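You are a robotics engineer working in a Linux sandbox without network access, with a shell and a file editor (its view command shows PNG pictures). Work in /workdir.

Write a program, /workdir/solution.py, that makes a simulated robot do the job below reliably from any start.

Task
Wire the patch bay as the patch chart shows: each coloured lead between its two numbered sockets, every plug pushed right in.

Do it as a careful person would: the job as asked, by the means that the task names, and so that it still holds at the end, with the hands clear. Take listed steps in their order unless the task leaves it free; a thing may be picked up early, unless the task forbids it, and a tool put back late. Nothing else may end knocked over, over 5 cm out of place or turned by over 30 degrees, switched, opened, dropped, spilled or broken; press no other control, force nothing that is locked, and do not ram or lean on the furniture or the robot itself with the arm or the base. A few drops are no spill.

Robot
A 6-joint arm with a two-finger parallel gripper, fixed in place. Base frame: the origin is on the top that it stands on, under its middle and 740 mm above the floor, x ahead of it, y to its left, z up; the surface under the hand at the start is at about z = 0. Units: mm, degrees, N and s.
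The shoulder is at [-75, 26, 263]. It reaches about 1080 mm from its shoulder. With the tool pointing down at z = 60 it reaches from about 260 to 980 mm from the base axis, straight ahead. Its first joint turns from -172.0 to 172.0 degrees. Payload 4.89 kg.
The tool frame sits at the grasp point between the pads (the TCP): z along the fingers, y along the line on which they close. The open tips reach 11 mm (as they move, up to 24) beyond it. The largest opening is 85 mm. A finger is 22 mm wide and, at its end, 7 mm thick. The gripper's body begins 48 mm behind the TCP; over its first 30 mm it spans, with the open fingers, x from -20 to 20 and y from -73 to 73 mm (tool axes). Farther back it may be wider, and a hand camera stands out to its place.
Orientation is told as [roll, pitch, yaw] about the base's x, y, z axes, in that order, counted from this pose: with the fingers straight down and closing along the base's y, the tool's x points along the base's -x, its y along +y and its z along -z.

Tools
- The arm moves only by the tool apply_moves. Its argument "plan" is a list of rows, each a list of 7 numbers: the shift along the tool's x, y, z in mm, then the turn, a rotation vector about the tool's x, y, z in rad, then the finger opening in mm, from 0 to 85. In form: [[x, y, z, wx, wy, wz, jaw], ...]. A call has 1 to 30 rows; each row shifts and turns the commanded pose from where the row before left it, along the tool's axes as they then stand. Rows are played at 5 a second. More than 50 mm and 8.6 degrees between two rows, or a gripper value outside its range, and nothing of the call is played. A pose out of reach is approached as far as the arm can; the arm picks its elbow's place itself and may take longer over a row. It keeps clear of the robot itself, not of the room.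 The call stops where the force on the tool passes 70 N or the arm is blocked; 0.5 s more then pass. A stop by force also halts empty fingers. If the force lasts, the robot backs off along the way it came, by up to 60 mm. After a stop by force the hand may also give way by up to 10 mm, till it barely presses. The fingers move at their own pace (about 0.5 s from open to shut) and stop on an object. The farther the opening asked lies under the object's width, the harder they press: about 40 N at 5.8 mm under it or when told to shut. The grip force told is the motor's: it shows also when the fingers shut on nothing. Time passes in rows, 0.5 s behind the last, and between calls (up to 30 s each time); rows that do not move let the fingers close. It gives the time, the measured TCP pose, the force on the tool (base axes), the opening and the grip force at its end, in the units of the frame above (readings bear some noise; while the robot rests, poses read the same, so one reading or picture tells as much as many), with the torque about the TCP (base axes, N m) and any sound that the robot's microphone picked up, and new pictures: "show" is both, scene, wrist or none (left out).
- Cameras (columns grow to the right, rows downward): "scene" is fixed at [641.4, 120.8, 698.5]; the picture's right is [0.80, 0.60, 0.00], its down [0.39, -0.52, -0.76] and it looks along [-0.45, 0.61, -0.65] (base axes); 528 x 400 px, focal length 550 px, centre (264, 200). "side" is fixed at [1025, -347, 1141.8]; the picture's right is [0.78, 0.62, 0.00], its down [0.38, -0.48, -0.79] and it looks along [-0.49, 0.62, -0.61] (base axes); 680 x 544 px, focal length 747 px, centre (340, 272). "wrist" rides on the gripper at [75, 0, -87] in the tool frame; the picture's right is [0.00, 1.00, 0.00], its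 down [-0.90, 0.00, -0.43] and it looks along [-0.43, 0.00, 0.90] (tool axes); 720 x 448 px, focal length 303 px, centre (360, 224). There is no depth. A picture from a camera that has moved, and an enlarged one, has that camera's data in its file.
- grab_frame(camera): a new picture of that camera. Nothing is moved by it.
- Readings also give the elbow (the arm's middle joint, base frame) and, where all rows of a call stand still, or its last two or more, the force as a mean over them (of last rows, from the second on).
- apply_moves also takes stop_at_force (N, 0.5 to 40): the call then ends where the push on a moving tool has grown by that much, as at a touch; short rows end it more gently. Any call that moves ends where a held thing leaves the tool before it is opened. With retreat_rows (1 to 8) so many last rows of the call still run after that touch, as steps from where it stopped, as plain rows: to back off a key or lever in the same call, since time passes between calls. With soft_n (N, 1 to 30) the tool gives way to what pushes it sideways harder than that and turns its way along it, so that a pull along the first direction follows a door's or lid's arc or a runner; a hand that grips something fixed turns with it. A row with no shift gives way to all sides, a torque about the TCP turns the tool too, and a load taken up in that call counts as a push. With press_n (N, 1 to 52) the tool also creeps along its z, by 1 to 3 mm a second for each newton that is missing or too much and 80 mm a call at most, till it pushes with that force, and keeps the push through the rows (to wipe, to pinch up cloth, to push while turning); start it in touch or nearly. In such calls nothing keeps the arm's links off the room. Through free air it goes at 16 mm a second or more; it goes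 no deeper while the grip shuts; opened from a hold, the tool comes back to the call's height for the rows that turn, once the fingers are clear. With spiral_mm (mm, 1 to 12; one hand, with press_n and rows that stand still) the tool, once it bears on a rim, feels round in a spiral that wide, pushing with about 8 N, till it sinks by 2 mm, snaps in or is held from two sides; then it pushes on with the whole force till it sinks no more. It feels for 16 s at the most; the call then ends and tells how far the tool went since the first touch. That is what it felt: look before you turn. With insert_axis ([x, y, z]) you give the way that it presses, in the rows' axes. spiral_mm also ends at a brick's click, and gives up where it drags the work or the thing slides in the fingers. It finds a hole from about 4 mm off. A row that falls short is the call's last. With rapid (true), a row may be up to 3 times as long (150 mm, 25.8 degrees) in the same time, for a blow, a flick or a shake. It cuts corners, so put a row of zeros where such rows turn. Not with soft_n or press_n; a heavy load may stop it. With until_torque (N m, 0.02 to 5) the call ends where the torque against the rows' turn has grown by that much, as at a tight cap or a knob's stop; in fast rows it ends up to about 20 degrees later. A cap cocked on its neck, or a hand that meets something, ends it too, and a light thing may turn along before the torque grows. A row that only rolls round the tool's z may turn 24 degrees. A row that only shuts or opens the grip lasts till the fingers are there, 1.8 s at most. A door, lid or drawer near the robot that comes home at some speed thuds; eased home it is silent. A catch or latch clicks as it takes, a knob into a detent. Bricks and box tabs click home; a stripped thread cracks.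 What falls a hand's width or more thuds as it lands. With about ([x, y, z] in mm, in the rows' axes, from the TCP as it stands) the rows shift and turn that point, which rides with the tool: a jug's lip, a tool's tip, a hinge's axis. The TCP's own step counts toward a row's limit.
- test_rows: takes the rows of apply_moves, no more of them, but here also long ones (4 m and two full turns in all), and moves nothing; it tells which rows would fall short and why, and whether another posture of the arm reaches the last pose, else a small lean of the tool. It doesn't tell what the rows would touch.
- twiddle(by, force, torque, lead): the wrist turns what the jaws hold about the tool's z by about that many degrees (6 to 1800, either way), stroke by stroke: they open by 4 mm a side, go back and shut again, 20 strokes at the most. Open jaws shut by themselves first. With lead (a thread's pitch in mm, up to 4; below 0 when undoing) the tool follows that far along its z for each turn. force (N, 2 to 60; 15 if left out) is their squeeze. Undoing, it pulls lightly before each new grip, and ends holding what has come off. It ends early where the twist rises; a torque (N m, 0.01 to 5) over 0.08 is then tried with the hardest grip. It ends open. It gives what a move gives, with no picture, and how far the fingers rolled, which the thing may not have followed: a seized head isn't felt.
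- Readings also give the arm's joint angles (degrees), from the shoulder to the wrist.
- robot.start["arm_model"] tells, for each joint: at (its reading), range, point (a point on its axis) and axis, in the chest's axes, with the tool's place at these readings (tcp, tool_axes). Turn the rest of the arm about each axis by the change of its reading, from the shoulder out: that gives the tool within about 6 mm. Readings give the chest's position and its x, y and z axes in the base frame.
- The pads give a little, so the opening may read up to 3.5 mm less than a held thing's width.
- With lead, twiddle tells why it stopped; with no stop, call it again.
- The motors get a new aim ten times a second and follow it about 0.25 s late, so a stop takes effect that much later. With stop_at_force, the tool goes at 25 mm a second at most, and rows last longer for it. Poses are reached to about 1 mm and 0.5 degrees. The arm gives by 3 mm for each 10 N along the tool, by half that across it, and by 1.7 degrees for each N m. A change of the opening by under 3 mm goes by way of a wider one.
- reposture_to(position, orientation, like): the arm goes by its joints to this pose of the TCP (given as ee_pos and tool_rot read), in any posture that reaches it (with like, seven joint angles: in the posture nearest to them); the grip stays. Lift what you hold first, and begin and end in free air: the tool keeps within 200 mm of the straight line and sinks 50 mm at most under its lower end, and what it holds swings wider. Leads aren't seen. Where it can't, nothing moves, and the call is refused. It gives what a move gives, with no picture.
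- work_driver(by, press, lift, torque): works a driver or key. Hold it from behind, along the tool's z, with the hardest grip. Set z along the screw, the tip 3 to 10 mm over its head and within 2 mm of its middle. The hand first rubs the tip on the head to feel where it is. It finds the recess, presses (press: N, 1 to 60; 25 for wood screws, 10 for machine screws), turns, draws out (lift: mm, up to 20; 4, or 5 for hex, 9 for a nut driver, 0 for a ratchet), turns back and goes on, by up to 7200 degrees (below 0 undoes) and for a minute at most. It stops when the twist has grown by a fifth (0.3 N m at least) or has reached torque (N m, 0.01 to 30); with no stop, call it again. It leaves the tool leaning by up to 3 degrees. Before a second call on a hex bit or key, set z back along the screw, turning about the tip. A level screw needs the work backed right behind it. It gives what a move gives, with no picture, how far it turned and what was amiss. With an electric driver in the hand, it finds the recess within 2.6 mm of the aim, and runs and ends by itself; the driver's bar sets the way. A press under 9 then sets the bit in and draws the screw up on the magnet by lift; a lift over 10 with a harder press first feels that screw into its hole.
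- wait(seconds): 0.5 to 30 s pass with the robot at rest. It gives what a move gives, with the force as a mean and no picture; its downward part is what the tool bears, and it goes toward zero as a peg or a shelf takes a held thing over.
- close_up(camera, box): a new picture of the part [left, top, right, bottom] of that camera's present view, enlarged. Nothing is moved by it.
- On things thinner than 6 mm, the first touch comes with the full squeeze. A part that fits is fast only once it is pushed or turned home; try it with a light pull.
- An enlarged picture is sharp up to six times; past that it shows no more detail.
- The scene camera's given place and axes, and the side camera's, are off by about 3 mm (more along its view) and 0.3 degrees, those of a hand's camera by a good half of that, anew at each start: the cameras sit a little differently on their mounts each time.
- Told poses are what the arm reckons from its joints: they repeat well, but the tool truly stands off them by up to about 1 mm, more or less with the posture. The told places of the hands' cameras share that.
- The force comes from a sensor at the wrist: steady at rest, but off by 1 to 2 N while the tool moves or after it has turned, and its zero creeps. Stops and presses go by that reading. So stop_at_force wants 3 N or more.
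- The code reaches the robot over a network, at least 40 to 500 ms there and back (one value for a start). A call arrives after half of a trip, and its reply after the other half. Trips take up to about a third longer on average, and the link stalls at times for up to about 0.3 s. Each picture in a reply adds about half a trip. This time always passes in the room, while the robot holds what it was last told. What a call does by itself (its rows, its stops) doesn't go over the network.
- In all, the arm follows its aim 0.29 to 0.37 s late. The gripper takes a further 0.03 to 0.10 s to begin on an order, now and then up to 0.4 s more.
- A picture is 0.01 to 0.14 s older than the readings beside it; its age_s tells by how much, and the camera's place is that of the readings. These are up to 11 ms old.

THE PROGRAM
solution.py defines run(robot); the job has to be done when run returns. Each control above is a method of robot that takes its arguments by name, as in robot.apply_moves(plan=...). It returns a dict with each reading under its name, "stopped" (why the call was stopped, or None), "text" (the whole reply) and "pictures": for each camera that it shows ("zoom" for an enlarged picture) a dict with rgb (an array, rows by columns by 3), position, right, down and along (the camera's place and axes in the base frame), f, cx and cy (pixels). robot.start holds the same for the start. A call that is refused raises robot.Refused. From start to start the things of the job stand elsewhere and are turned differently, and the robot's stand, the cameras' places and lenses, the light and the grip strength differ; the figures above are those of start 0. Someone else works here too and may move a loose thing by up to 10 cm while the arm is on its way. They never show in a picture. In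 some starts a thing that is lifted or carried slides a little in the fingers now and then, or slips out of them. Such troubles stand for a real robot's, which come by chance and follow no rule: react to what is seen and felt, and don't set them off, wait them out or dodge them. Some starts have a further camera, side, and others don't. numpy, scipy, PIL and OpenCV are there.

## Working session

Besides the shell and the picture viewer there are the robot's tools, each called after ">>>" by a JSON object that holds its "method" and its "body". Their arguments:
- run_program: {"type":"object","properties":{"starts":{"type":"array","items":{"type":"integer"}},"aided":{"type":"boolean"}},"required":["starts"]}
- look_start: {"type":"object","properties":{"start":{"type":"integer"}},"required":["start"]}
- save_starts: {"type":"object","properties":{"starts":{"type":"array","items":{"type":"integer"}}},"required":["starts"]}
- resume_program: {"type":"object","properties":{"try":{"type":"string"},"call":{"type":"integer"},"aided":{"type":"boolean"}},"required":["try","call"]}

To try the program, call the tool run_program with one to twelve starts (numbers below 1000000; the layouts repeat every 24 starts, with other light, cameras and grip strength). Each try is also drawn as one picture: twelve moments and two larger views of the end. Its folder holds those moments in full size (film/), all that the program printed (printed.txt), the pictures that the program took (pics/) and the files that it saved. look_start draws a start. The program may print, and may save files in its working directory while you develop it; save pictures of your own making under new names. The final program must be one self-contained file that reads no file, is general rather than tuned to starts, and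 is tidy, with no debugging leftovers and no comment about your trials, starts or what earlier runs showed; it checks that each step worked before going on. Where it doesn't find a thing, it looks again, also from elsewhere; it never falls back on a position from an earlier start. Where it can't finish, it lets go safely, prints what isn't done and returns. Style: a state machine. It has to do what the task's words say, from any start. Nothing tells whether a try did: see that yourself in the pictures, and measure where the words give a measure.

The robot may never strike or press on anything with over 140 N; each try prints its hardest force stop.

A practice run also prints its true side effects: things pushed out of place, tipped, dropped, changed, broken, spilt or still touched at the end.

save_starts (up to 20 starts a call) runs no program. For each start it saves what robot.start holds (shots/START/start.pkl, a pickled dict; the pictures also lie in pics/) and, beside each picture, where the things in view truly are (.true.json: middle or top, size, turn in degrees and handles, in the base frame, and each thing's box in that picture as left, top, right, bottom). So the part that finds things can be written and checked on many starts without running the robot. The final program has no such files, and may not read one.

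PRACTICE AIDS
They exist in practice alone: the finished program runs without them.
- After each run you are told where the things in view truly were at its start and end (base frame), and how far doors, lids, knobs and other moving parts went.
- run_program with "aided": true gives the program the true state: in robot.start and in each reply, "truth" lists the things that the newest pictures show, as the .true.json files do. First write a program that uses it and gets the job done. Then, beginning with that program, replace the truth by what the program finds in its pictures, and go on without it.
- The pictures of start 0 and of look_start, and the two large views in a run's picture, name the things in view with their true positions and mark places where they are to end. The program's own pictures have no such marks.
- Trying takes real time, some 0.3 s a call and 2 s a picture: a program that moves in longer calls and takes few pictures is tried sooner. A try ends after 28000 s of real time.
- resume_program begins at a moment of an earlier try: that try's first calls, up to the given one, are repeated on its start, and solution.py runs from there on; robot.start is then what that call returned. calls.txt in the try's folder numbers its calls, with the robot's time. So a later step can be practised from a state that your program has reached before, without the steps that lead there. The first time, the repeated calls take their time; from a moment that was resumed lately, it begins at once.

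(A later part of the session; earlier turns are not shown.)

```bash
cd /workdir && cat parts/40_chart* parts/50_plugs* parts/60_held*
```

```text
# ---------------------------------------------------------------- the chart

def colour_spots(view):
    """Roundish patches of the chromatic lead colours, as rows of (column, row, radius)."""
    spots = []
    for shares in colour_shares(view.balanced).values():
        mask = (cv2.resize(shares * view.clear, None, fx=2, fy=2) > 0.5).astype(np.uint8)
        depth = cv2.GaussianBlur(cv2.distanceTransform(mask, cv2.DIST_L2, 5), (0, 0), 1.5)
        peaks = (depth >= cv2.dilate(depth, np.ones((17, 17), np.uint8))) & (depth > 2)
        for u, v in cv2.connectedComponentsWithStats(cv2.dilate(peaks.astype(np.uint8), np.ones((7, 7), np.uint8)))[3][1:]:
            spots.append(((u + 0.5) / 2, (v + 0.5) / 2, depth[round(v), round(u)] / 2 + 1.0))
    return np.array(sorted(spots, key=lambda spot: -spot[2])[:90]).reshape(-1, 3)


def dot_rows(spots):
    """Sets of like-sized spots that lie on one line, the largest sets first."""
    rows = set()
    for a, b in itertools.combinations(spots, 2):
        size, along = (a[2] + b[2]) / 2, unit(b[:2] - a[:2])
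        offsets = spots[:, :2] - (a[:2] + b[:2]) / 2
        on_line = (abs(offsets @ (along[::-1] * [1, -1])) < 0.45 * size) & (abs(offsets @ along) < 30 * size)
        members = np.flatnonzero(on_line & (abs(np.log(spots[:, 2] / size)) < 0.3))
        if len(members) >= 7:
            rows.add(tuple(members))
    return [spots[list(row)] for row in sorted(rows, key=len, reverse=True)[:12]]


def read_dot_row(view, dots, rightward):
    """What each socket's dot shows (a colour or None), if these dots lie on the chart's dark band."""
    centre = dots[:, :2].mean(0)
    along = np.linalg.svd(dots[:, :2] - centre)[2][0]
    along = along * np.sign(along @ rightward)
    upward = along[::-1] * [1, -1]
    places = np.sort((dots[:, :2] - centre) @ along)
    spacing = np.median(np.diff(places))
    if spacing < 5:
        return None

    # The band ends where the strip above the dots, which holds the numbers, turns to paper.
    steps = np.linspace(-15, 15, 601) * spacing
    strip = view.sample(view.grey, centre + lattice(steps, np.linspace(0.3, 1.0, 12) * spacing) @ [along, upward])
    between = (steps > places[0]) & (steps < places[-1])
    ink = np.median(strip.min(1)[between])
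    below = centre + lattice(steps[between], np.linspace(-2.5, -0.8, 12) * spacing) @ [along, upward]
    paper = np.percentile(view.sample(view.grey, below), 80)
    bright = steps[strip.min(1) > 0.6 * ink + 0.4 * paper]
    if paper < 1.5 * ink or not (bright < places[0]).any() or not (bright > places[-1]).any():
        return None
    left, right = bright[bright < places[0]].max(), bright[bright > places[-1]].min()

    # The dots divide the band evenly; the one unknown is how much the perspective skews that.
    shares, skews = (np.arange(SOCKETS) + 0.5 + BAND_MARGIN) / (SOCKETS + 2 * BAND_MARGIN), np.exp(np.linspace(-0.5, 0.5, 201))
    layouts = left + (right - left) * shares / (shares + skews[:, None] * (1 - shares))
    misfit = abs(layouts[:, None, :] - places[:, None]).min(2).mean(1)
    if misfit.min() > 0.12 * spacing:
        return None
    patch = lattice([-0.1, 0, 0.1], [-0.1, 0, 0.1]).reshape(-1, 2) * spacing
    rgb = view.sample(view.balanced, centre + layouts[misfit.argmin(), :, None, None] * along + patch).mean(1)
    votes = {name: shares[0] for name, shares in colour_shares(rgb[None]).items()}
    votes["white"] = 0.6 * (rgb.min(1) > 0.55 * ink + 0.45 * paper)
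    votes[None] = np.full(SOCKETS, 0.4)
    return [max(votes, key=lambda name: votes[name][k]) for k in range(SOCKETS)]


def read_chart(view, bay):
    """The two socket numbers of each colour, or None if the view does not show them beyond doubt."""
    rightward = (bay.axes[:, 0] @ view.axes)[:2]
    for dots in dot_rows(colour_spots(view)):
        shown = read_dot_row(view, dots, rightward)
        if shown and all(shown.count(colour) == 2 for colour in COLOURS):
            return {colour: [k + 1 for k in range(SOCKETS) if shown[k] == colour] for colour in COLOURS}
    return None


# ---------------------------------------------------------------- plugs and cables

@dataclass
class Plug:
    colour: str
    front: np.ndarray  # middle of the body's front face
    heading: float
    pitch: float
    score: float = 0.0

    @cached_property
    def axis(self):
        return direction(self.heading, self.pitch)

    def point(self, t):
        return self.front + np.multiply.outer(t, self.axis)

    @property
    def middle(self):
        return self.point(-BODY_LENGTH / 2)

    @property
    def core(self):
        return self.point(np.linspace(-BODY_LENGTH + 3, -3, 6))

    def solids(self, margin):
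        """Points all through the pin, the body and the boot, each grown by a margin."""
        left = direction(self.heading + 90)
        for start, end, radius, step in ((0, PIN_LENGTH, PIN_RADIUS, 0.5), (SHOULDER_END, 0, BODY_RADIUS, 2.0), (BOOT_END, 0, 4.0, 2.0)):
            across = np.linspace(-1, 1, int(1.3 * radius) + 2) * (radius + margin)
            grid = lattice(np.arange(start - margin, end + margin + 1, step), across, across).reshape(-1, 3)
            inside = np.hypot(grid[:, 1], grid[:, 2]) < 1.04 * (radius + margin)
            yield self.front + grid[inside] @ [self.axis, left, np.cross(self.axis, left)]

    def seen_from(self, view):
        """Rows: along the plug, across it in the picture, and toward the camera."""
        across = unit(np.cross(view.position - self.front, self.axis))
        return np.array([self.axis, across, np.cross(self.axis, across)])


def lead_layers(view, bay):
    """Per lead colour, how much each pixel looks like it; under "any", like any of them."""
    layers = colour_shares(view.balanced)
    vivid = np.max(list(layers.values()), axis=0)
    whole = view.silhouette(bay.world(lattice([-219, 219], [-103, 3], [0, 65])))
    table = (vivid < 0.2) & (view.clear > 0) & ~whole
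    brightness = view.balanced.min(2)
    level = np.percentile(brightness[table], 60) if table.any() else 128.0
    weight = cv2.blur(table.astype(np.float32), (81, 81))
    filler = (cv2.blur(brightness * table, (81, 81)) + 0.01 * level) / (weight + 0.01)
    filled = np.clip(np.where(table, brightness, filler), 0, 255).astype(np.uint8)
    window = int(min(60 * view.focal / view.position[2], 200)) | 1
    ground = np.maximum(cv2.medianBlur(filled, window), 0.6 * level)
    layers["white"] = ramp(brightness / ground, 1.1, 1.3) * (1 - vivid)
    trim = view.silhouette(bay.world(lattice([-219, 219], [-103, 1], [41, 65])),
                           bay.world(lattice([-220, -204], [-103, 3], [0, 65])),
                           bay.world(lattice([204, 220], [-103, 3], [0, 65])))
    layers = {name: (layer * view.clear * ~trim).astype(np.float32) for name, layer in layers.items()}
    layers["any"] = np.max(list(layers.values()), axis=0)
    layers["shown"] = (view.clear * ~trim).astype(np.float32)
    return layers


def plug_radius(t):
    return np.interp(t, [BOOT_END - 0.1, BOOT_END, SHOULDER_END - 0.1, SHOULDER_END, -BODY_LENGTH, 0, 0.1],
                     [CABLE_RADIUS, 2.8, 4.3, 5.3, BODY_RADIUS, BODY_RADIUS, PIN_RADIUS])


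@lru_cache(None)
def plug_pattern():
    """Test points (along, across, weight): positive where a plug shows its colour, negative where not."""
    groups = [(lattice(np.arange(-29, -1, 4.5), [-5.3, -2, 2, 5.3]), 0.8),
              (lattice([-35, -38, -42, -46], [-0.8, 0.8]), 0.2),
              (lattice(np.arange(-27, -2, 6.0), [-9.2, 9.2]), -0.45),
              (lattice([5, 10], [-4, 0, 4]), -0.3),
              (lattice([-37, -41], [-6.5, 6.5]), -0.25)]
    return np.concatenate([np.c_[g.reshape(-1, 2), np.full(g.size // 2, 2 * w / g.size)] for g, w in groups])


def plug_outline(plug, view, flanks=range(-28, 0, 2)):
    """The coloured part's outline as the view sees it: points and normals in plug.seen_from(view) axes."""
    rows = [(t, side * plug_radius(t), 0, 0, side, 0) for side in (-1, 1) for t in (*flanks, -37, -39, -41)]
    along, _, toward = plug.seen_from(view) @ (view.position - plug.front)

    def on_rim(t, y, end):
        ahead = along - t + 1e-6
        z = -end * np.sign(ahead) * np.sqrt(plug_radius(t) ** 2 - y * y)
        return (t, y, z, *unit(np.sign(ahead) * np.array([-z * toward, y * ahead, z * ahead])))

    for y in np.outer((1.0, 2.5, 3.8, 4.8, 5.6, 6.3), (-1, 1)).flat:
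        if along < 0 or abs(y) > PIN_RADIUS:
            rows.append(on_rim(0, y, 1))
        if abs(y) > 4.5:
            rims = [on_rim(t, y, -1) for t in (SHOULDER_END, -BODY_LENGTH) if plug_radius(t) > abs(y)]
            rows.append(min(rims, key=lambda rim: rim[0] - rim[2] * (along + BODY_LENGTH) / toward))
    rows = np.array(rows, float)
    return rows[:, :3], rows[:, 3:]


class Scene:
    """What a few hand-camera views show of the leads."""

    def __init__(self, views, bay):
        self.views, self.bay = views, bay
        self.layers = [lead_layers(view, bay) for view in views]

    def pattern_score(self, colour, fronts, axes, only=None):
        """How well plugs with these fronts and axes match the views that show them, up to 1."""
        along, across, weight = plug_pattern().T
        total, counted = 0.0, 0.0
        for view, layers in zip(self.views, self.layers):
            if only not in (None, view):
                continue
            sideways = unit(np.cross(view.position - fronts, axes))
            pixels = view.project(fronts[:, None] + along[:, None] * axes[:, None] + across[:, None] * sideways[:, None])
            own, anything = view.sample(layers[colour], pixels), view.sample(layers["any"], pixels)
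            shown = ramp(view.sample(layers["shown"], pixels).mean(1), 0.75, 0.95)
            total = total + shown * (np.where(weight > 0, 0.5 * (own + anything), own) @ weight)
            counted = counted + shown
        return total / np.maximum(counted, min(len(self.views), 1.15))

    def guess_plug(self, colour, view, pixel):
        """The best-matching level plug whose body covers a pixel: first in that view, then in height."""
        heading, slide, aside = lattice(np.arange(0, 360, 7.5), np.arange(6, 26, 3.0), np.linspace(-7.5, 7.5, 7)).reshape(-1, 3).T
        axes = direction(heading, 0 * heading).T
        offsets = axes * slide[:, None] + np.cross(UP, axes) * aside[:, None]
        best = np.argsort(self.pattern_score(colour, view.on_level(pixel, 15.0) + offsets, axes, view))[-16:]
        heights = np.arange(BODY_RADIUS, BAY_TOP + 12, 3.0)
        z, best = np.repeat(heights, len(best)), np.tile(best, len(heights))
        fronts = view.on_level(pixel, z[:, None]) + offsets[best]
        scores = self.pattern_score(colour, fronts, axes[best]) - 0.0012 * (z - BODY_RADIUS)
        k = scores.argmax()
        return Plug(colour, fronts[k], heading[best[k]], 0.0, scores[k])

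    def refine(self, plug):
        """Fit a plug's outline to the edges of its colour in all views."""
        def plug_at(x):
            return Plug(plug.colour, x[:3] + direction(*x[3:]) * BODY_LENGTH / 2, *x[3:])

        def misses(x):
            trial = plug_at(x)
            return np.concatenate([((view.project(trial.front + points @ trial.seen_from(view)) - pixels) * normals).sum(1)
                                   for view, points, pixels, normals in found])

        x = start = np.r_[plug.middle, plug.heading, plug.pitch]
        for reach in (5.0, 3.5, 2.5):
            trial, found = plug_at(x), []
            for view, layers in zip(self.views, self.layers):
                points, outward = plug_outline(trial, view)
                basis = trial.seen_from(view)
                lines, normals, scale = edge_lines(view, trial.front + points @ basis, outward @ basis, reach)
                own, anything = view.sample(layers[plug.colour], lines), view.sample(layers["any"], lines)
                gap = round(min(20 / reach * max(1.0, 1.5 / np.median(scale)), 14))
                inner, outer = (np.clip(np.arange(41) + k, 0, 40) for k in (-gap, gap))
                fall = ramp(own[:, inner] - own[:, outer], 0.15, 0.6) * (1 - 0.6 * (anything - own)[:, outer])
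                contrast = np.linalg.norm(slope_along(view.sample(view.rgb, lines)), axis=2)
                pixels, _ = strongest_edges(lines, fall * contrast)
                seen = (fall.max(1) > 0.35) & (view.sample(layers["shown"], lines).min(1) > 0.5)
                found.append((view, points[seen], pixels[seen], (normals * fall.max(1)[:, None])[seen]))
            x = robust_fit(misses, x, start, [20, 20, 7, 50, 14], 0.7)
        result = plug_at(x)
        result.score = float(self.pattern_score(plug.colour, result.front[None], result.axis[None])[0])
        return result

    def blobs(self, colour):
        """(view, pixel) of every patch of a colour that is thicker than a cable, thickest first."""
        found = []
        for view, layers in zip(self.views, self.layers):
            scale = view.focal / (view.position[2] - 10)
            size = max(1.0, scale / 0.8)
            small = cv2.resize(layers[colour], None, fx=1 / size, fy=1 / size, interpolation=cv2.INTER_AREA)
            near, far = (cv2.GaussianBlur(small, (0, 0), mm * scale / size) for mm in (5.0, 16.0))
            peaks = (near >= cv2.dilate(near, np.ones((9, 9), np.uint8))) & (near > 0.42) & (far < 0.64)
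            found += [(near[v, u], view, (np.array([u, v]) + 0.5) * size) for v, u in np.argwhere(peaks)]
        return [item[1:] for item in sorted(found, key=lambda item: -item[0])]

    def still_seated(self, plug):
        """False if the views clearly show that a plug is not right in its socket any more."""
        gaps = np.arange(0, PIN_LENGTH, 1.0)
        scores = self.pattern_score(plug.colour, plug.point(-gaps), np.tile(plug.axis, (len(gaps), 1)))
        shown = any(view.at(layers["shown"], plug.core).min() > 0.5 for view, layers in zip(self.views, self.layers))
        return not shown or scores[:3].max() > max(0.2, scores.max() - 0.15)

    def plugs(self, colour, near=None, expected=(), seated=()):
        """The plugs of a colour, two at most: the seated ones, then the best. With near, only around that point."""
        def consider(guess):
            plug = self.refine(guess) if guess.score > 0.4 else guess
            if 0.4 < plug.score < 0.85:
                turned = Plug(colour, plug.point(SHOULDER_END), plug.heading + 180, -plug.pitch)
                plug = max(plug, self.refine(turned), key=lambda p: p.score)
            if plug.score > 0.55 and plug.middle[2] > -3:
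                found.append(plug)

        if len(seated) == 2:
            return list(seated)
        found = [replace(plug, score=2.0) for plug in seated]
        for plug in expected:
            consider(replace(plug, score=self.pattern_score(colour, plug.front[None], plug.axis[None])[0]))
        for view, pixel in self.blobs(colour):
            ray = view.rays(pixel)
            s, d, _ = self.bay.local(view.on_level(pixel, 15.0))
            if abs(s) > 520 or d > 400 or d < (-15 if abs(s) < BAY_HALF_LENGTH else -200):
                continue
            if near is not None and np.linalg.norm(np.cross(near - view.position, ray)) > 70:
                continue
            if all(np.linalg.norm(np.cross(plug.core - view.position, ray), axis=1).min() > 7 for plug in found):
                consider(self.guess_plug(colour, view, pixel))
        for plug, side in itertools.product(found[:2], (-1, 1)):  # two plugs that touch make one patch
            view = max(self.views, key=lambda view: unit(plug.middle - view.position) @ view.axes[:, 2])
            beside = plug.middle + side * 2.2 * BODY_RADIUS * direction(plug.heading + 90)
            if view.at(self.layers[self.views.index(view)][colour], beside) > 0.5:
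                consider(self.guess_plug(colour, view, view.project(beside)))
        kept = []
        for plug in sorted(found, key=lambda p: -p.score):
            if all(np.linalg.norm(other.core - plug.middle, axis=1).min() > 9 for other in kept):
                kept.append(plug)
        return kept[:2]

    def clutter(self, plug):
        """Points, 6 cubic mm each, of what lies beside a plug or over it: all of them, and those of other leads' cables."""
        grid = lattice(np.arange(-66, 40, 2.0), np.arange(-36, 37, 1.5), np.arange(2, 60, 2.0)).reshape(-1, 3)
        foot, axes = plug.front * [1, 1, 0], np.array([direction(plug.heading), direction(plug.heading + 90), UP])
        for view, layers in zip(self.views, self.layers):
            points = foot + grid @ axes
            grid = grid[(view.at(layers["any"], points) > 0.4) | (view.at(layers["shown"], points) < 0.5)]
        points = foot + grid @ axes
        beside = abs(grid[:, 1]) > BODY_RADIUS + 2
        others = [other for colour in COLOURS for other in self.plugs(colour, plug.middle)
                  if np.linalg.norm(other.middle - plug.middle) > 9]
        cables = {}
        for colour in COLOURS:
            solids = [solid for p in (plug, *others) if p.colour == colour for solid in p.solids(margin=1.5)]
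            votes = sum(view.at(layers[colour] * ~view.silhouette(*solids), points) > 0.4
                        for view, layers in zip(self.views, self.layers))
            cables[colour] = points[np.where(beside, votes >= 2, (votes == len(self.views)) & (colour != plug.colour))]
        return (np.concatenate([*cables.values(), *(solid for other in others for solid in other.solids(margin=0.7))]),
                np.concatenate([cables[colour] for colour in COLOURS if colour != plug.colour]))


# ---------------------------------------------------------------- the plug in the fingers

def held_plug(colour, hand, seat):
    """The plug in a level-jawed hand. seat: the body's front in the tool frame (3), and its pitch there."""
    return Plug(colour, hand.world(seat[:3]), hand.heading, hand.pitch + seat[3])


def own_colour(view, colour):
    """A layer that is higher on a plug of this colour than on the fingers and the bay, in shade too."""
    rgb = cv2.GaussianBlur(view.balanced, (0, 0), 1.2)
    if colour == "white":
        return 1.5 * np.log(rgb.min(2) + 40)
    pure = cv2.cvtColor(np.float32([[[np.mean(HUES[colour]) % 360, 1, 1]]]), cv2.COLOR_HSV2RGB)[0, 0]
    return 4 * (rgb @ unit(pure - pure.mean())) / (rgb.max(2) + 100)


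def held_outline(plug, view):
    """Like plug_outline, without what the pads cover and with the pin."""
    points, outward = plug_outline(plug, view, (-3, -1))
    pin = [(t, side * PIN_RADIUS, 0, 0, side, 0) for side in (-1, 1) for t in (21, 24, 27)]
    pin += [(PIN_RIM, y, np.sqrt(PIN_RADIUS ** 2 - y * y), *unit(np.array([1, 0.35 * y, 1]))) for y in np.linspace(-2, 2, 9)]
    return np.hsplit(np.concatenate([np.c_[points, outward], pin]), 2)


def gauge_seat(over_top, view, colour, seat, touching=None):
    """Measure how a plug sits in the fingers. Returns the seat and the share of its outline that was found.

    The pin stands out in the view over the bay's dark top, the body in the one before its face.
    touching is the bay, if the pin rests on its face in the latter.
    """
    def outline(x):
        plug = held_plug(colour, view.hand, x)
        return plug.front, plug.seen_from(view), *held_outline(plug, view)

    def misses(x):
        plug = held_plug(colour, view.hand, x)
        edges = ((view.project(plug.front + points @ plug.seen_from(view)) - pixels) * normals).sum(1) + x[4]
        return np.r_[edges[seen], [touching.local(plug.point(PIN_LENGTH))[1]] * 12 if touching else []]

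    body, pin = np.minimum(own_colour(over_top, colour), own_colour(view, colour)), own_colour(over_top, "white")
    ray = unit(seat[:3] - view.hand.local(view.position))
    shifts = lattice(np.arange(-11, 11, 0.5), np.arange(-2, 2.1, 0.5), [-4, 0, 4]).reshape(-1, 3)
    shifts = shifts @ np.array([np.cross(ray, [0, 1, 0]), [0, 1, 0], ray])
    best = (-np.inf, seat)
    for pitch in np.arange(-27, 40, 1.0):
        front, basis, points, outward = outline(np.r_[seat[:3], pitch])
        world = front + points @ basis + (shifts @ view.hand.axes.T)[:, None]
        scores = -0.002 * abs(pitch - seat[3])
        for layer, part in ((body, points[:, 0] <= 0), (pin, points[:, 0] > 0)):
            inner, outer = (view.at(layer, world[:, part] + side * outward[part] @ basis) for side in (-0.5, 0.5))
            scores = scores + np.tanh(3 * (inner - outer)).mean(1)
        if scores.max() > best[0]:
            best = (scores.max(), np.r_[seat[:3] + shifts[scores.argmax()], pitch])

    x = np.r_[best[1], 0.0]  # the fifth unknown: by how many pixels blur swells the outline
    for reach in (1.2, 0.9):
        front, basis, points, outward = outline(x)
        lines, normals, _ = edge_lines(view, front + points @ basis, outward @ basis, reach)
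        own = np.where(points[:, :1] > 0, view.sample(pin, lines), view.sample(body, lines))
        pixels, _ = strongest_edges(lines, -slope_along(own))
        seen = own[:, :20].max(1) - own[:, 21:].min(1) > 0.15
        x = robust_fit(misses, x, np.r_[seat, 0], [2, 2, 1, 10, 2], 0.9)
    return x[:4], float((abs(misses(x)[:seen.sum()]) < 2.5).sum() / len(seen))


def find_ring(view, bay, number, pin):
    """The middle of a socket whose ring shows on both sides of a pin; None if it does not."""
    layer = np.log(cv2.GaussianBlur(view.grey, (0, 0), 1.5) + 10)
    angles = np.radians(np.r_[-55:56:10, 125:236:10])
    spokes = np.c_[np.cos(angles), 0 * angles, np.sin(angles)]
    centre = np.array([socket_s(number), 0, SOCKET_Z])
    for step in (0.5, 0.05):
        centres = centre + lattice(np.arange(-10, 11), [0], np.arange(-14, 15)).reshape(-1, 3) * step
        inner, outer = (view.at(layer, bay.world(centres[:, None] + (RING_RADIUS + side) * spokes)) for side in (-0.5, 0.5))
        beside = abs(centres[:, :1] + RING_RADIUS * spokes[:, 0] - bay.local(pin)[0]) > PIN_RADIUS + 0.7
        scores = (np.tanh(3 * (inner - outer)) * beside).sum(1) / beside.sum(1)
        centre = centres[scores.argmax()]
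    return view.on_level(view.project(bay.world(centre)), SOCKET_Z) if scores.max() > 0.4 else None
```

```bash
cd /workdir && cat parts/70_plan*
```

```text
# ---------------------------------------------------------------- what to move next, and how to grip it

@dataclass
class Throw:
    """A way of lowering a hanging lead that lays its free plug down on one side.

    Places are counted from where the held plug is to end: toward that side, back, and up.
    """
    route: tuple  # of the TCP, from where the free plug meets the table
    landing: tuple  # the free plug's place on the table, and how far it is turned outward
    scatter: float

    def poses(self, frame, side):
        route = [(*self.route[0][:2], HANG_Z), *self.route, (0, 62, 110)]
        return [Pose(frame.world([side * aside, d, z]), frame.heading) for aside, d, z in route]

    def landed(self, frame, side):
        aside, d, turn = self.landing
        return Plug("", frame.world([side * aside, d, BODY_RADIUS]), frame.heading - side * turn, 0.0)

    def track(self, frame, side):
        """Where on the table the free plug slides and comes to lie."""
        aside, d = np.add(self.route[0][:2], HANGING_OFFSET)
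        plug = self.landed(frame, side)
        slide = np.linspace(frame.world([side * aside, d, 0]), plug.point(PIN_LENGTH), 4)
        return np.concatenate([slide, plug.point(np.arange(15, BOOT_END, -15.0))])[:, :2]


THROWS = (Throw(((30, 0, 330), (0, 120, 150)), (74, 35, 13), 28),
          Throw(((100, 0, 330), (50, 120, 150)), (128, 94, 49), 25),
          Throw(((140, 50, 330),), (152, 128, 65), 18),
          Throw(((100, 100, 330),), (150, 165, 77), 12),
          Throw(((90, 135, 330), (0, 120, 150)), (135, 208, 92), 12))


@dataclass
class Errand:
    """One plug to move: into a socket, or, without one, to a spot nearby."""
    plug: Plug
    socket: int = None
    throw: Throw = None  # None if the lead's other plug is plugged in
    side: int = 0
    spot: Plug = None


def seated_plug(bay, colour, number):
    return Plug(colour, bay.world([socket_s(number), 0, SOCKET_Z]), bay.heading, 0.0)


def socket_of(bay, plug):
    """The socket that a plug's pin is in, or None."""
    s, d, z = bay.local(plug.front)
    number = int(np.clip(round(s / PITCH + (SOCKETS + 1) / 2), 1, SOCKETS))
    inside = abs(s - socket_s(number)) < 5 and d < PIN_LENGTH - 3 and abs(z - SOCKET_Z) < 9
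    return number if inside and abs(wrap(plug.heading - bay.heading)) < 15 else None


def lead_path(plugs):
    """A lead seen from above, from tip to tip, its cable taken as a smooth curve of the right length."""
    a, b, steps = plugs[0], plugs[-1], np.arange(PIN_LENGTH, BOOT_END, -6.0)
    u = np.linspace(0, 1, 50)[:, None]
    chord = a.point(BOOT_END) + u * u * (3 - 2 * u) * (b.point(BOOT_END) - a.point(BOOT_END))
    curves = chord - np.arange(0, 700, 25)[:, None, None] * u * (1 - u) * ((1 - u) * a.axis + u * b.axis)
    lengths = np.linalg.norm(np.diff(curves, axis=1), axis=2).sum(1)
    return np.concatenate([a.point(steps), curves[abs(lengths - CABLE_LENGTH).argmin()], b.point(steps[::-1])])[:, :2]


def depth_in(loop, points):
    """How far points lie inside a loop, seen from above; negative outside."""
    outline = loop.astype(np.float32)
    return np.array([cv2.pointPolygonTest(outline, (float(p[0]), float(p[1])), True) for p in points])


def trapped(plug, loop):
    """How surely a loose plug, with the start of its cable, lies under a plugged lead's loop: 0 to 1."""
    depth = depth_in(loop, plug.point(np.array([-6.0, -29, -60, -90]))) + [22, 22, 4, 0]
    return float(ramp(depth.max(), -6, 12))


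def crowding(plug, path, spread):
    """How much of another lead lies about a plug's body; 1 is about one cable right through it."""
    gaps = cdist(plug.core[:, :2], path).min(0)
    return float(np.exp(-0.5 * (gaps / spread) ** 2).sum() * 6 / (24 + 2.5 * spread))


@dataclass
class Plan:
    """The order of wiring that promises the least trouble.

    A wired lead's loop stands out over the table, so it should neither cover a plug that
    has yet to be picked up nor be where a later lead's free plug is laid down.
    """
    arm: Arm
    bay: Bay
    chart: dict
    plugs: dict
    home: dict
    failures: list

    def __post_init__(self):
        self.loose = {c: [p for p in self.plugs[c] if self.home.get(socket_of(self.bay, p)) != c] for c in COLOURS}
        self.paths = {c: lead_path(self.plugs[c]) for c in COLOURS if self.plugs[c]}
        self.loops = {c: lead_path([seated_plug(self.bay, c, n) for n in self.chart[c]]) for c in COLOURS}
        errands = {c: list(self.errands(c)) for c in COLOURS}
        self.ways = {c: [(errand, *self.troubles(errand)) for errand in errands[c]] for c in COLOURS if errands[c]}
        self.steps = self.best_order()
        self.cost = self.total(self.steps)

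    def errands(self, colour):
        """The ways of plugging in one more end of a lead."""
        taken = {socket_of(self.bay, p): p for plugs in self.loose.values() for p in plugs}
        vacant = [n for n in self.chart[colour] if n not in self.home]
        begun = [Errand(taken[n], n) for n in vacant if n in taken and taken[n].colour == colour]
        yield from begun
        for plug, number in itertools.product([] if begun else self.loose[colour], set(vacant) - set(taken)):
            others = [p for p in self.loose[colour] if p is not plug]
            side = np.sign(np.mean(self.chart[colour]) - number)
            if len(vacant) == 1 or any(socket_of(self.bay, p) for p in others):
                yield Errand(plug, number)
            else:
                yield from (Errand(plug, number, throw, side) for throw in THROWS)

    @staticmethod
    def side_of(other, plug):
        return 1 if (other.point(-80.0) - plug.middle) @ direction(plug.heading - 90) > 0 else -1

    def awkwardness(self, plug):
        """The trouble in picking a plug up, apart from other leads."""
        pose = Pose(plug.middle + 17 * UP, plug.heading)
        turn = wrap(plug.heading - self.bay.heading)
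        wrist = self.arm.wrist_angle(Pose(pose.position, self.bay.heading)) - turn
        return (2 * ramp(-self.bay.clearance(plug.middle), -35, -15)
                + 3 * ramp(-self.arm.slack(pose), -30, 45)
                + 3 * ramp(-self.arm.room(pose), 0, 70)
                + 3 * ramp(abs(wrist), 155, 175)
                + (HARD + 1) * sum(np.linalg.norm(place - plug.middle) < 12 for place in self.failures))

    def out_of_bounds(self, plug):
        s, d, _ = self.bay.local(plug.middle)
        return ramp(abs(s), WORK_HALF_LENGTH - 25, WORK_HALF_LENGTH + 10) + ramp(d, 215, 245)

    def troubles(self, errand):
        """An errand's own cost, and what each other lead adds while it is still loose and once it is wired."""
        plug, throw = errand.plug, errand.throw
        others = [c for c in self.paths if c != plug.colour]
        if socket_of(self.bay, plug):
            return 0.0, {}
        own = self.awkwardness(plug)
        loose = {c: 1.5 * crowding(plug, self.paths[c], 12) for c in others}
        wired = {c: sum((6 if p is plug else 1) * trapped(p, self.loops[c]) for p in self.loose[plug.colour]) for c in others}
        if throw:
            frame = self.bay.before(errand.socket)
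            landed, track = throw.landed(frame, errand.side), throw.track(frame, errand.side)
            against_its_bend = any(self.side_of(p, plug) != errand.side for p in self.loose[plug.colour] if p is not plug)
            own += (1.5 * self.awkwardness(landed) + 6 * self.out_of_bounds(landed) + 0.02 * throw.scatter
                    + 3 * ramp(-self.arm.room(throw.poses(frame, errand.side)[0]), 40, 110) + WRONG * against_its_bend)
            for c in others:
                struck = sum(ramp(0.5 * throw.scatter - cdist(track, p.core[:, :2]).min(), -25, -5) for p in self.loose[c])
                loose[c] += 0.5 * crowding(landed, self.paths[c], 8 + throw.scatter) + 0.6 * struck
                wired[c] += 4 * ramp(throw.scatter + depth_in(self.loops[c], track).max(), -15, 20)
        return own, {c: (loose[c], wired[c]) for c in others}

    @staticmethod
    def total(steps):
        return sum(cost * 0.97 ** k for k, (cost, _) in enumerate(steps))

    def best_order(self):
        """(cost, first errand) for each lead still to be wired, in the cheapest order; begun leads come first."""
        @lru_cache(None)
        def order(waiting):
            options = []
            begun = [c for c in waiting if self.ways[c][0][0].throw is None]
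            for colour in begun or waiting:
                ways = [(own + sum(costs[c not in waiting] for c, costs in added.items()), errand)
                        for errand, own, added in self.ways[colour]]
                options.append([min(ways, key=lambda way: way[0])] + order(tuple(c for c in waiting if c != colour)))
            return min(options, key=self.total, default=[])

        return order(tuple(self.ways))

    def spots(self, plug):
        """Places near a loose plug where its cable would let it lie."""
        others = [p for p in self.plugs[plug.colour] if p is not plug]
        for number in filter(None, (socket_of(self.bay, p) for p in others)):
            frame = self.bay.before(number)
            landings = [throw.landed(frame, np.sign(frame.local(plug.middle)[0])) for throw in THROWS]
            return [replace(a, colour=plug.colour, front=(a.front + b.front) / 2, heading=(a.heading + b.heading) / 2)
                    for a, b in (*zip(landings, landings), *zip(landings, landings[1:]))]
        spots = [replace(plug, front=plug.front + self.bay.axes @ [s, d, BODY_RADIUS - plug.middle[2]])
                 for s, d in itertools.product((-55, -35, -20, 0, 20, 35, 55), (0, 35))]
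        return [spot for spot in spots if all(self.side_of(p, spot) == self.side_of(p, plug)
                                              and np.linalg.norm(spot.middle - p.middle) > 40 for p in others)]

    def shifts(self, colour):
        """(cost of all that is left, errand) for each way of shifting a loose plug of a lead."""
        for plug in self.loose[colour]:
            for spot in [] if socket_of(self.bay, plug) else self.spots(plug):
                way = np.linalg.norm(spot.middle - plug.middle)
                if way < 15 or self.bay.clearance(spot.point(PIN_LENGTH)) < 3:
                    continue
                effort = 1 + 0.3 * self.awkwardness(plug) + 6 * self.out_of_bounds(spot) + 0.008 * way
                for c in set(self.paths) - {colour}:
                    if c in self.ways:
                        effort += sum(crowding(p, self.paths[c], 14) for p in (plug, spot))
                    else:
                        effort += 1.5 * trapped(plug, self.loops[c])
                moved = [spot if p is plug else p for p in self.plugs[colour]]
                yield replace(self, plugs={**self.plugs, colour: moved}).cost + effort, Errand(plug, spot=spot)

    def next_errand(self, may_shift):
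        if not self.steps:
            return None
        first = self.steps[0]
        options = [(self.cost, first[1])]
        cost, worst = max(self.steps, key=lambda step: step[0]) if first[1].throw else first
        if may_shift and cost > HARD:
            options += self.shifts(worst.plug.colour)
        return min(options, key=lambda option: option[0])[1]


@dataclass
class Grasp:
    cost: float
    pose: Pose
    opening: float
    seat: np.ndarray

    def encloses(self, cables):
        """Whether another lead's cable would be shut in between the fingers, over the plug."""
        x, y, z = self.pose.local(cables).T
        return np.sum((abs(x) < 11) & (abs(y) < self.opening / 2 - 1) & (z < self.seat[2] - BODY_RADIUS - 1)) > 20


def in_the_way(points, opening):
    """How many cables' worth of points (tool frame) the fingers would pinch or land on."""
    height = tip_depth(opening) - points[:, 2]
    beyond = abs(points[:, 1]) - opening / 2
    weight = np.select([beyond < 2.5, beyond < 8.5, (beyond < 15) & (height > 6)], [3.0, 1.5, 0.3])
    return float((weight * (abs(points[:, 0]) < 12.5) * (height > -0.5)).sum() / 100)


def grasps(plug, holds, clutter, lean_pitch, lean_roll):
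    """Ways of gripping a plug from above, with the camera on the cable's side."""
    axes = tool_axes(plug.heading, plug.pitch + lean_pitch, lean_roll)
    for (back, radius), play in itertools.product(holds, (2.25, 3.75, 5.25, 7.75)):
        opening = 2 * (radius + play)
        tips = np.concatenate(hand_blocks(opening)[:2]).reshape(-1, 3) @ axes.T
        for depth, aside in itertools.product((6.5, 3.2), np.linspace(1.5 - play, play - 1.5, 5)):
            position = plug.point(-back) - axes @ [0, aside, tip_depth(2 * radius) - depth]
            raised = max(0.0, 0.7 - (position + tips)[:, 2].min()) / -axes[2, 2]
            pose = Pose(position - raised * axes[:, 2], plug.heading, plug.pitch + lean_pitch, lean_roll)
            cost = (in_the_way(pose.local(clutter), opening) + 0.02 * abs(back - 17.5) + 0.12 * (6.5 - depth + raised)
                    + 0.08 * max(0.0, 4.5 - play + abs(aside)) + 0.006 * play)
            if depth - raised > 1.5:
                yield Grasp(cost, pose, opening, np.r_[pose.local(plug.front) * [1, 0, 1], -lean_pitch])


def best_grasp(arm, bay, plug, holds, clutter):
    """The best grip among those that lean no more than the arm's reach and the bay demand; None if there is none."""
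    leans = itertools.product(range(-15, 22, 3), range(-18, 19, 2))
    for pitch, roll in sorted(leans, key=lambda lean: np.hypot(lean[0], 1.4 * lean[1])):
        axes = tool_axes(plug.heading, plug.pitch + pitch, roll)
        nominal = [Pose(plug.point(-back) - 18 * axes[:, 2], plug.heading, plug.pitch + pitch, roll) for back, _ in holds]
        if any(arm.can_reach(pose) and bay.clearance(pose.world(hand_points(19))).min() > 2 for pose in nominal):
            for grasp in sorted(grasps(plug, holds, clutter, pitch, roll), key=lambda g: g.cost):
                if arm.can_reach(grasp.pose) and bay.clearance(grasp.pose.world(hand_points(grasp.opening))).min() > 2:
                    return grasp
    return None
```

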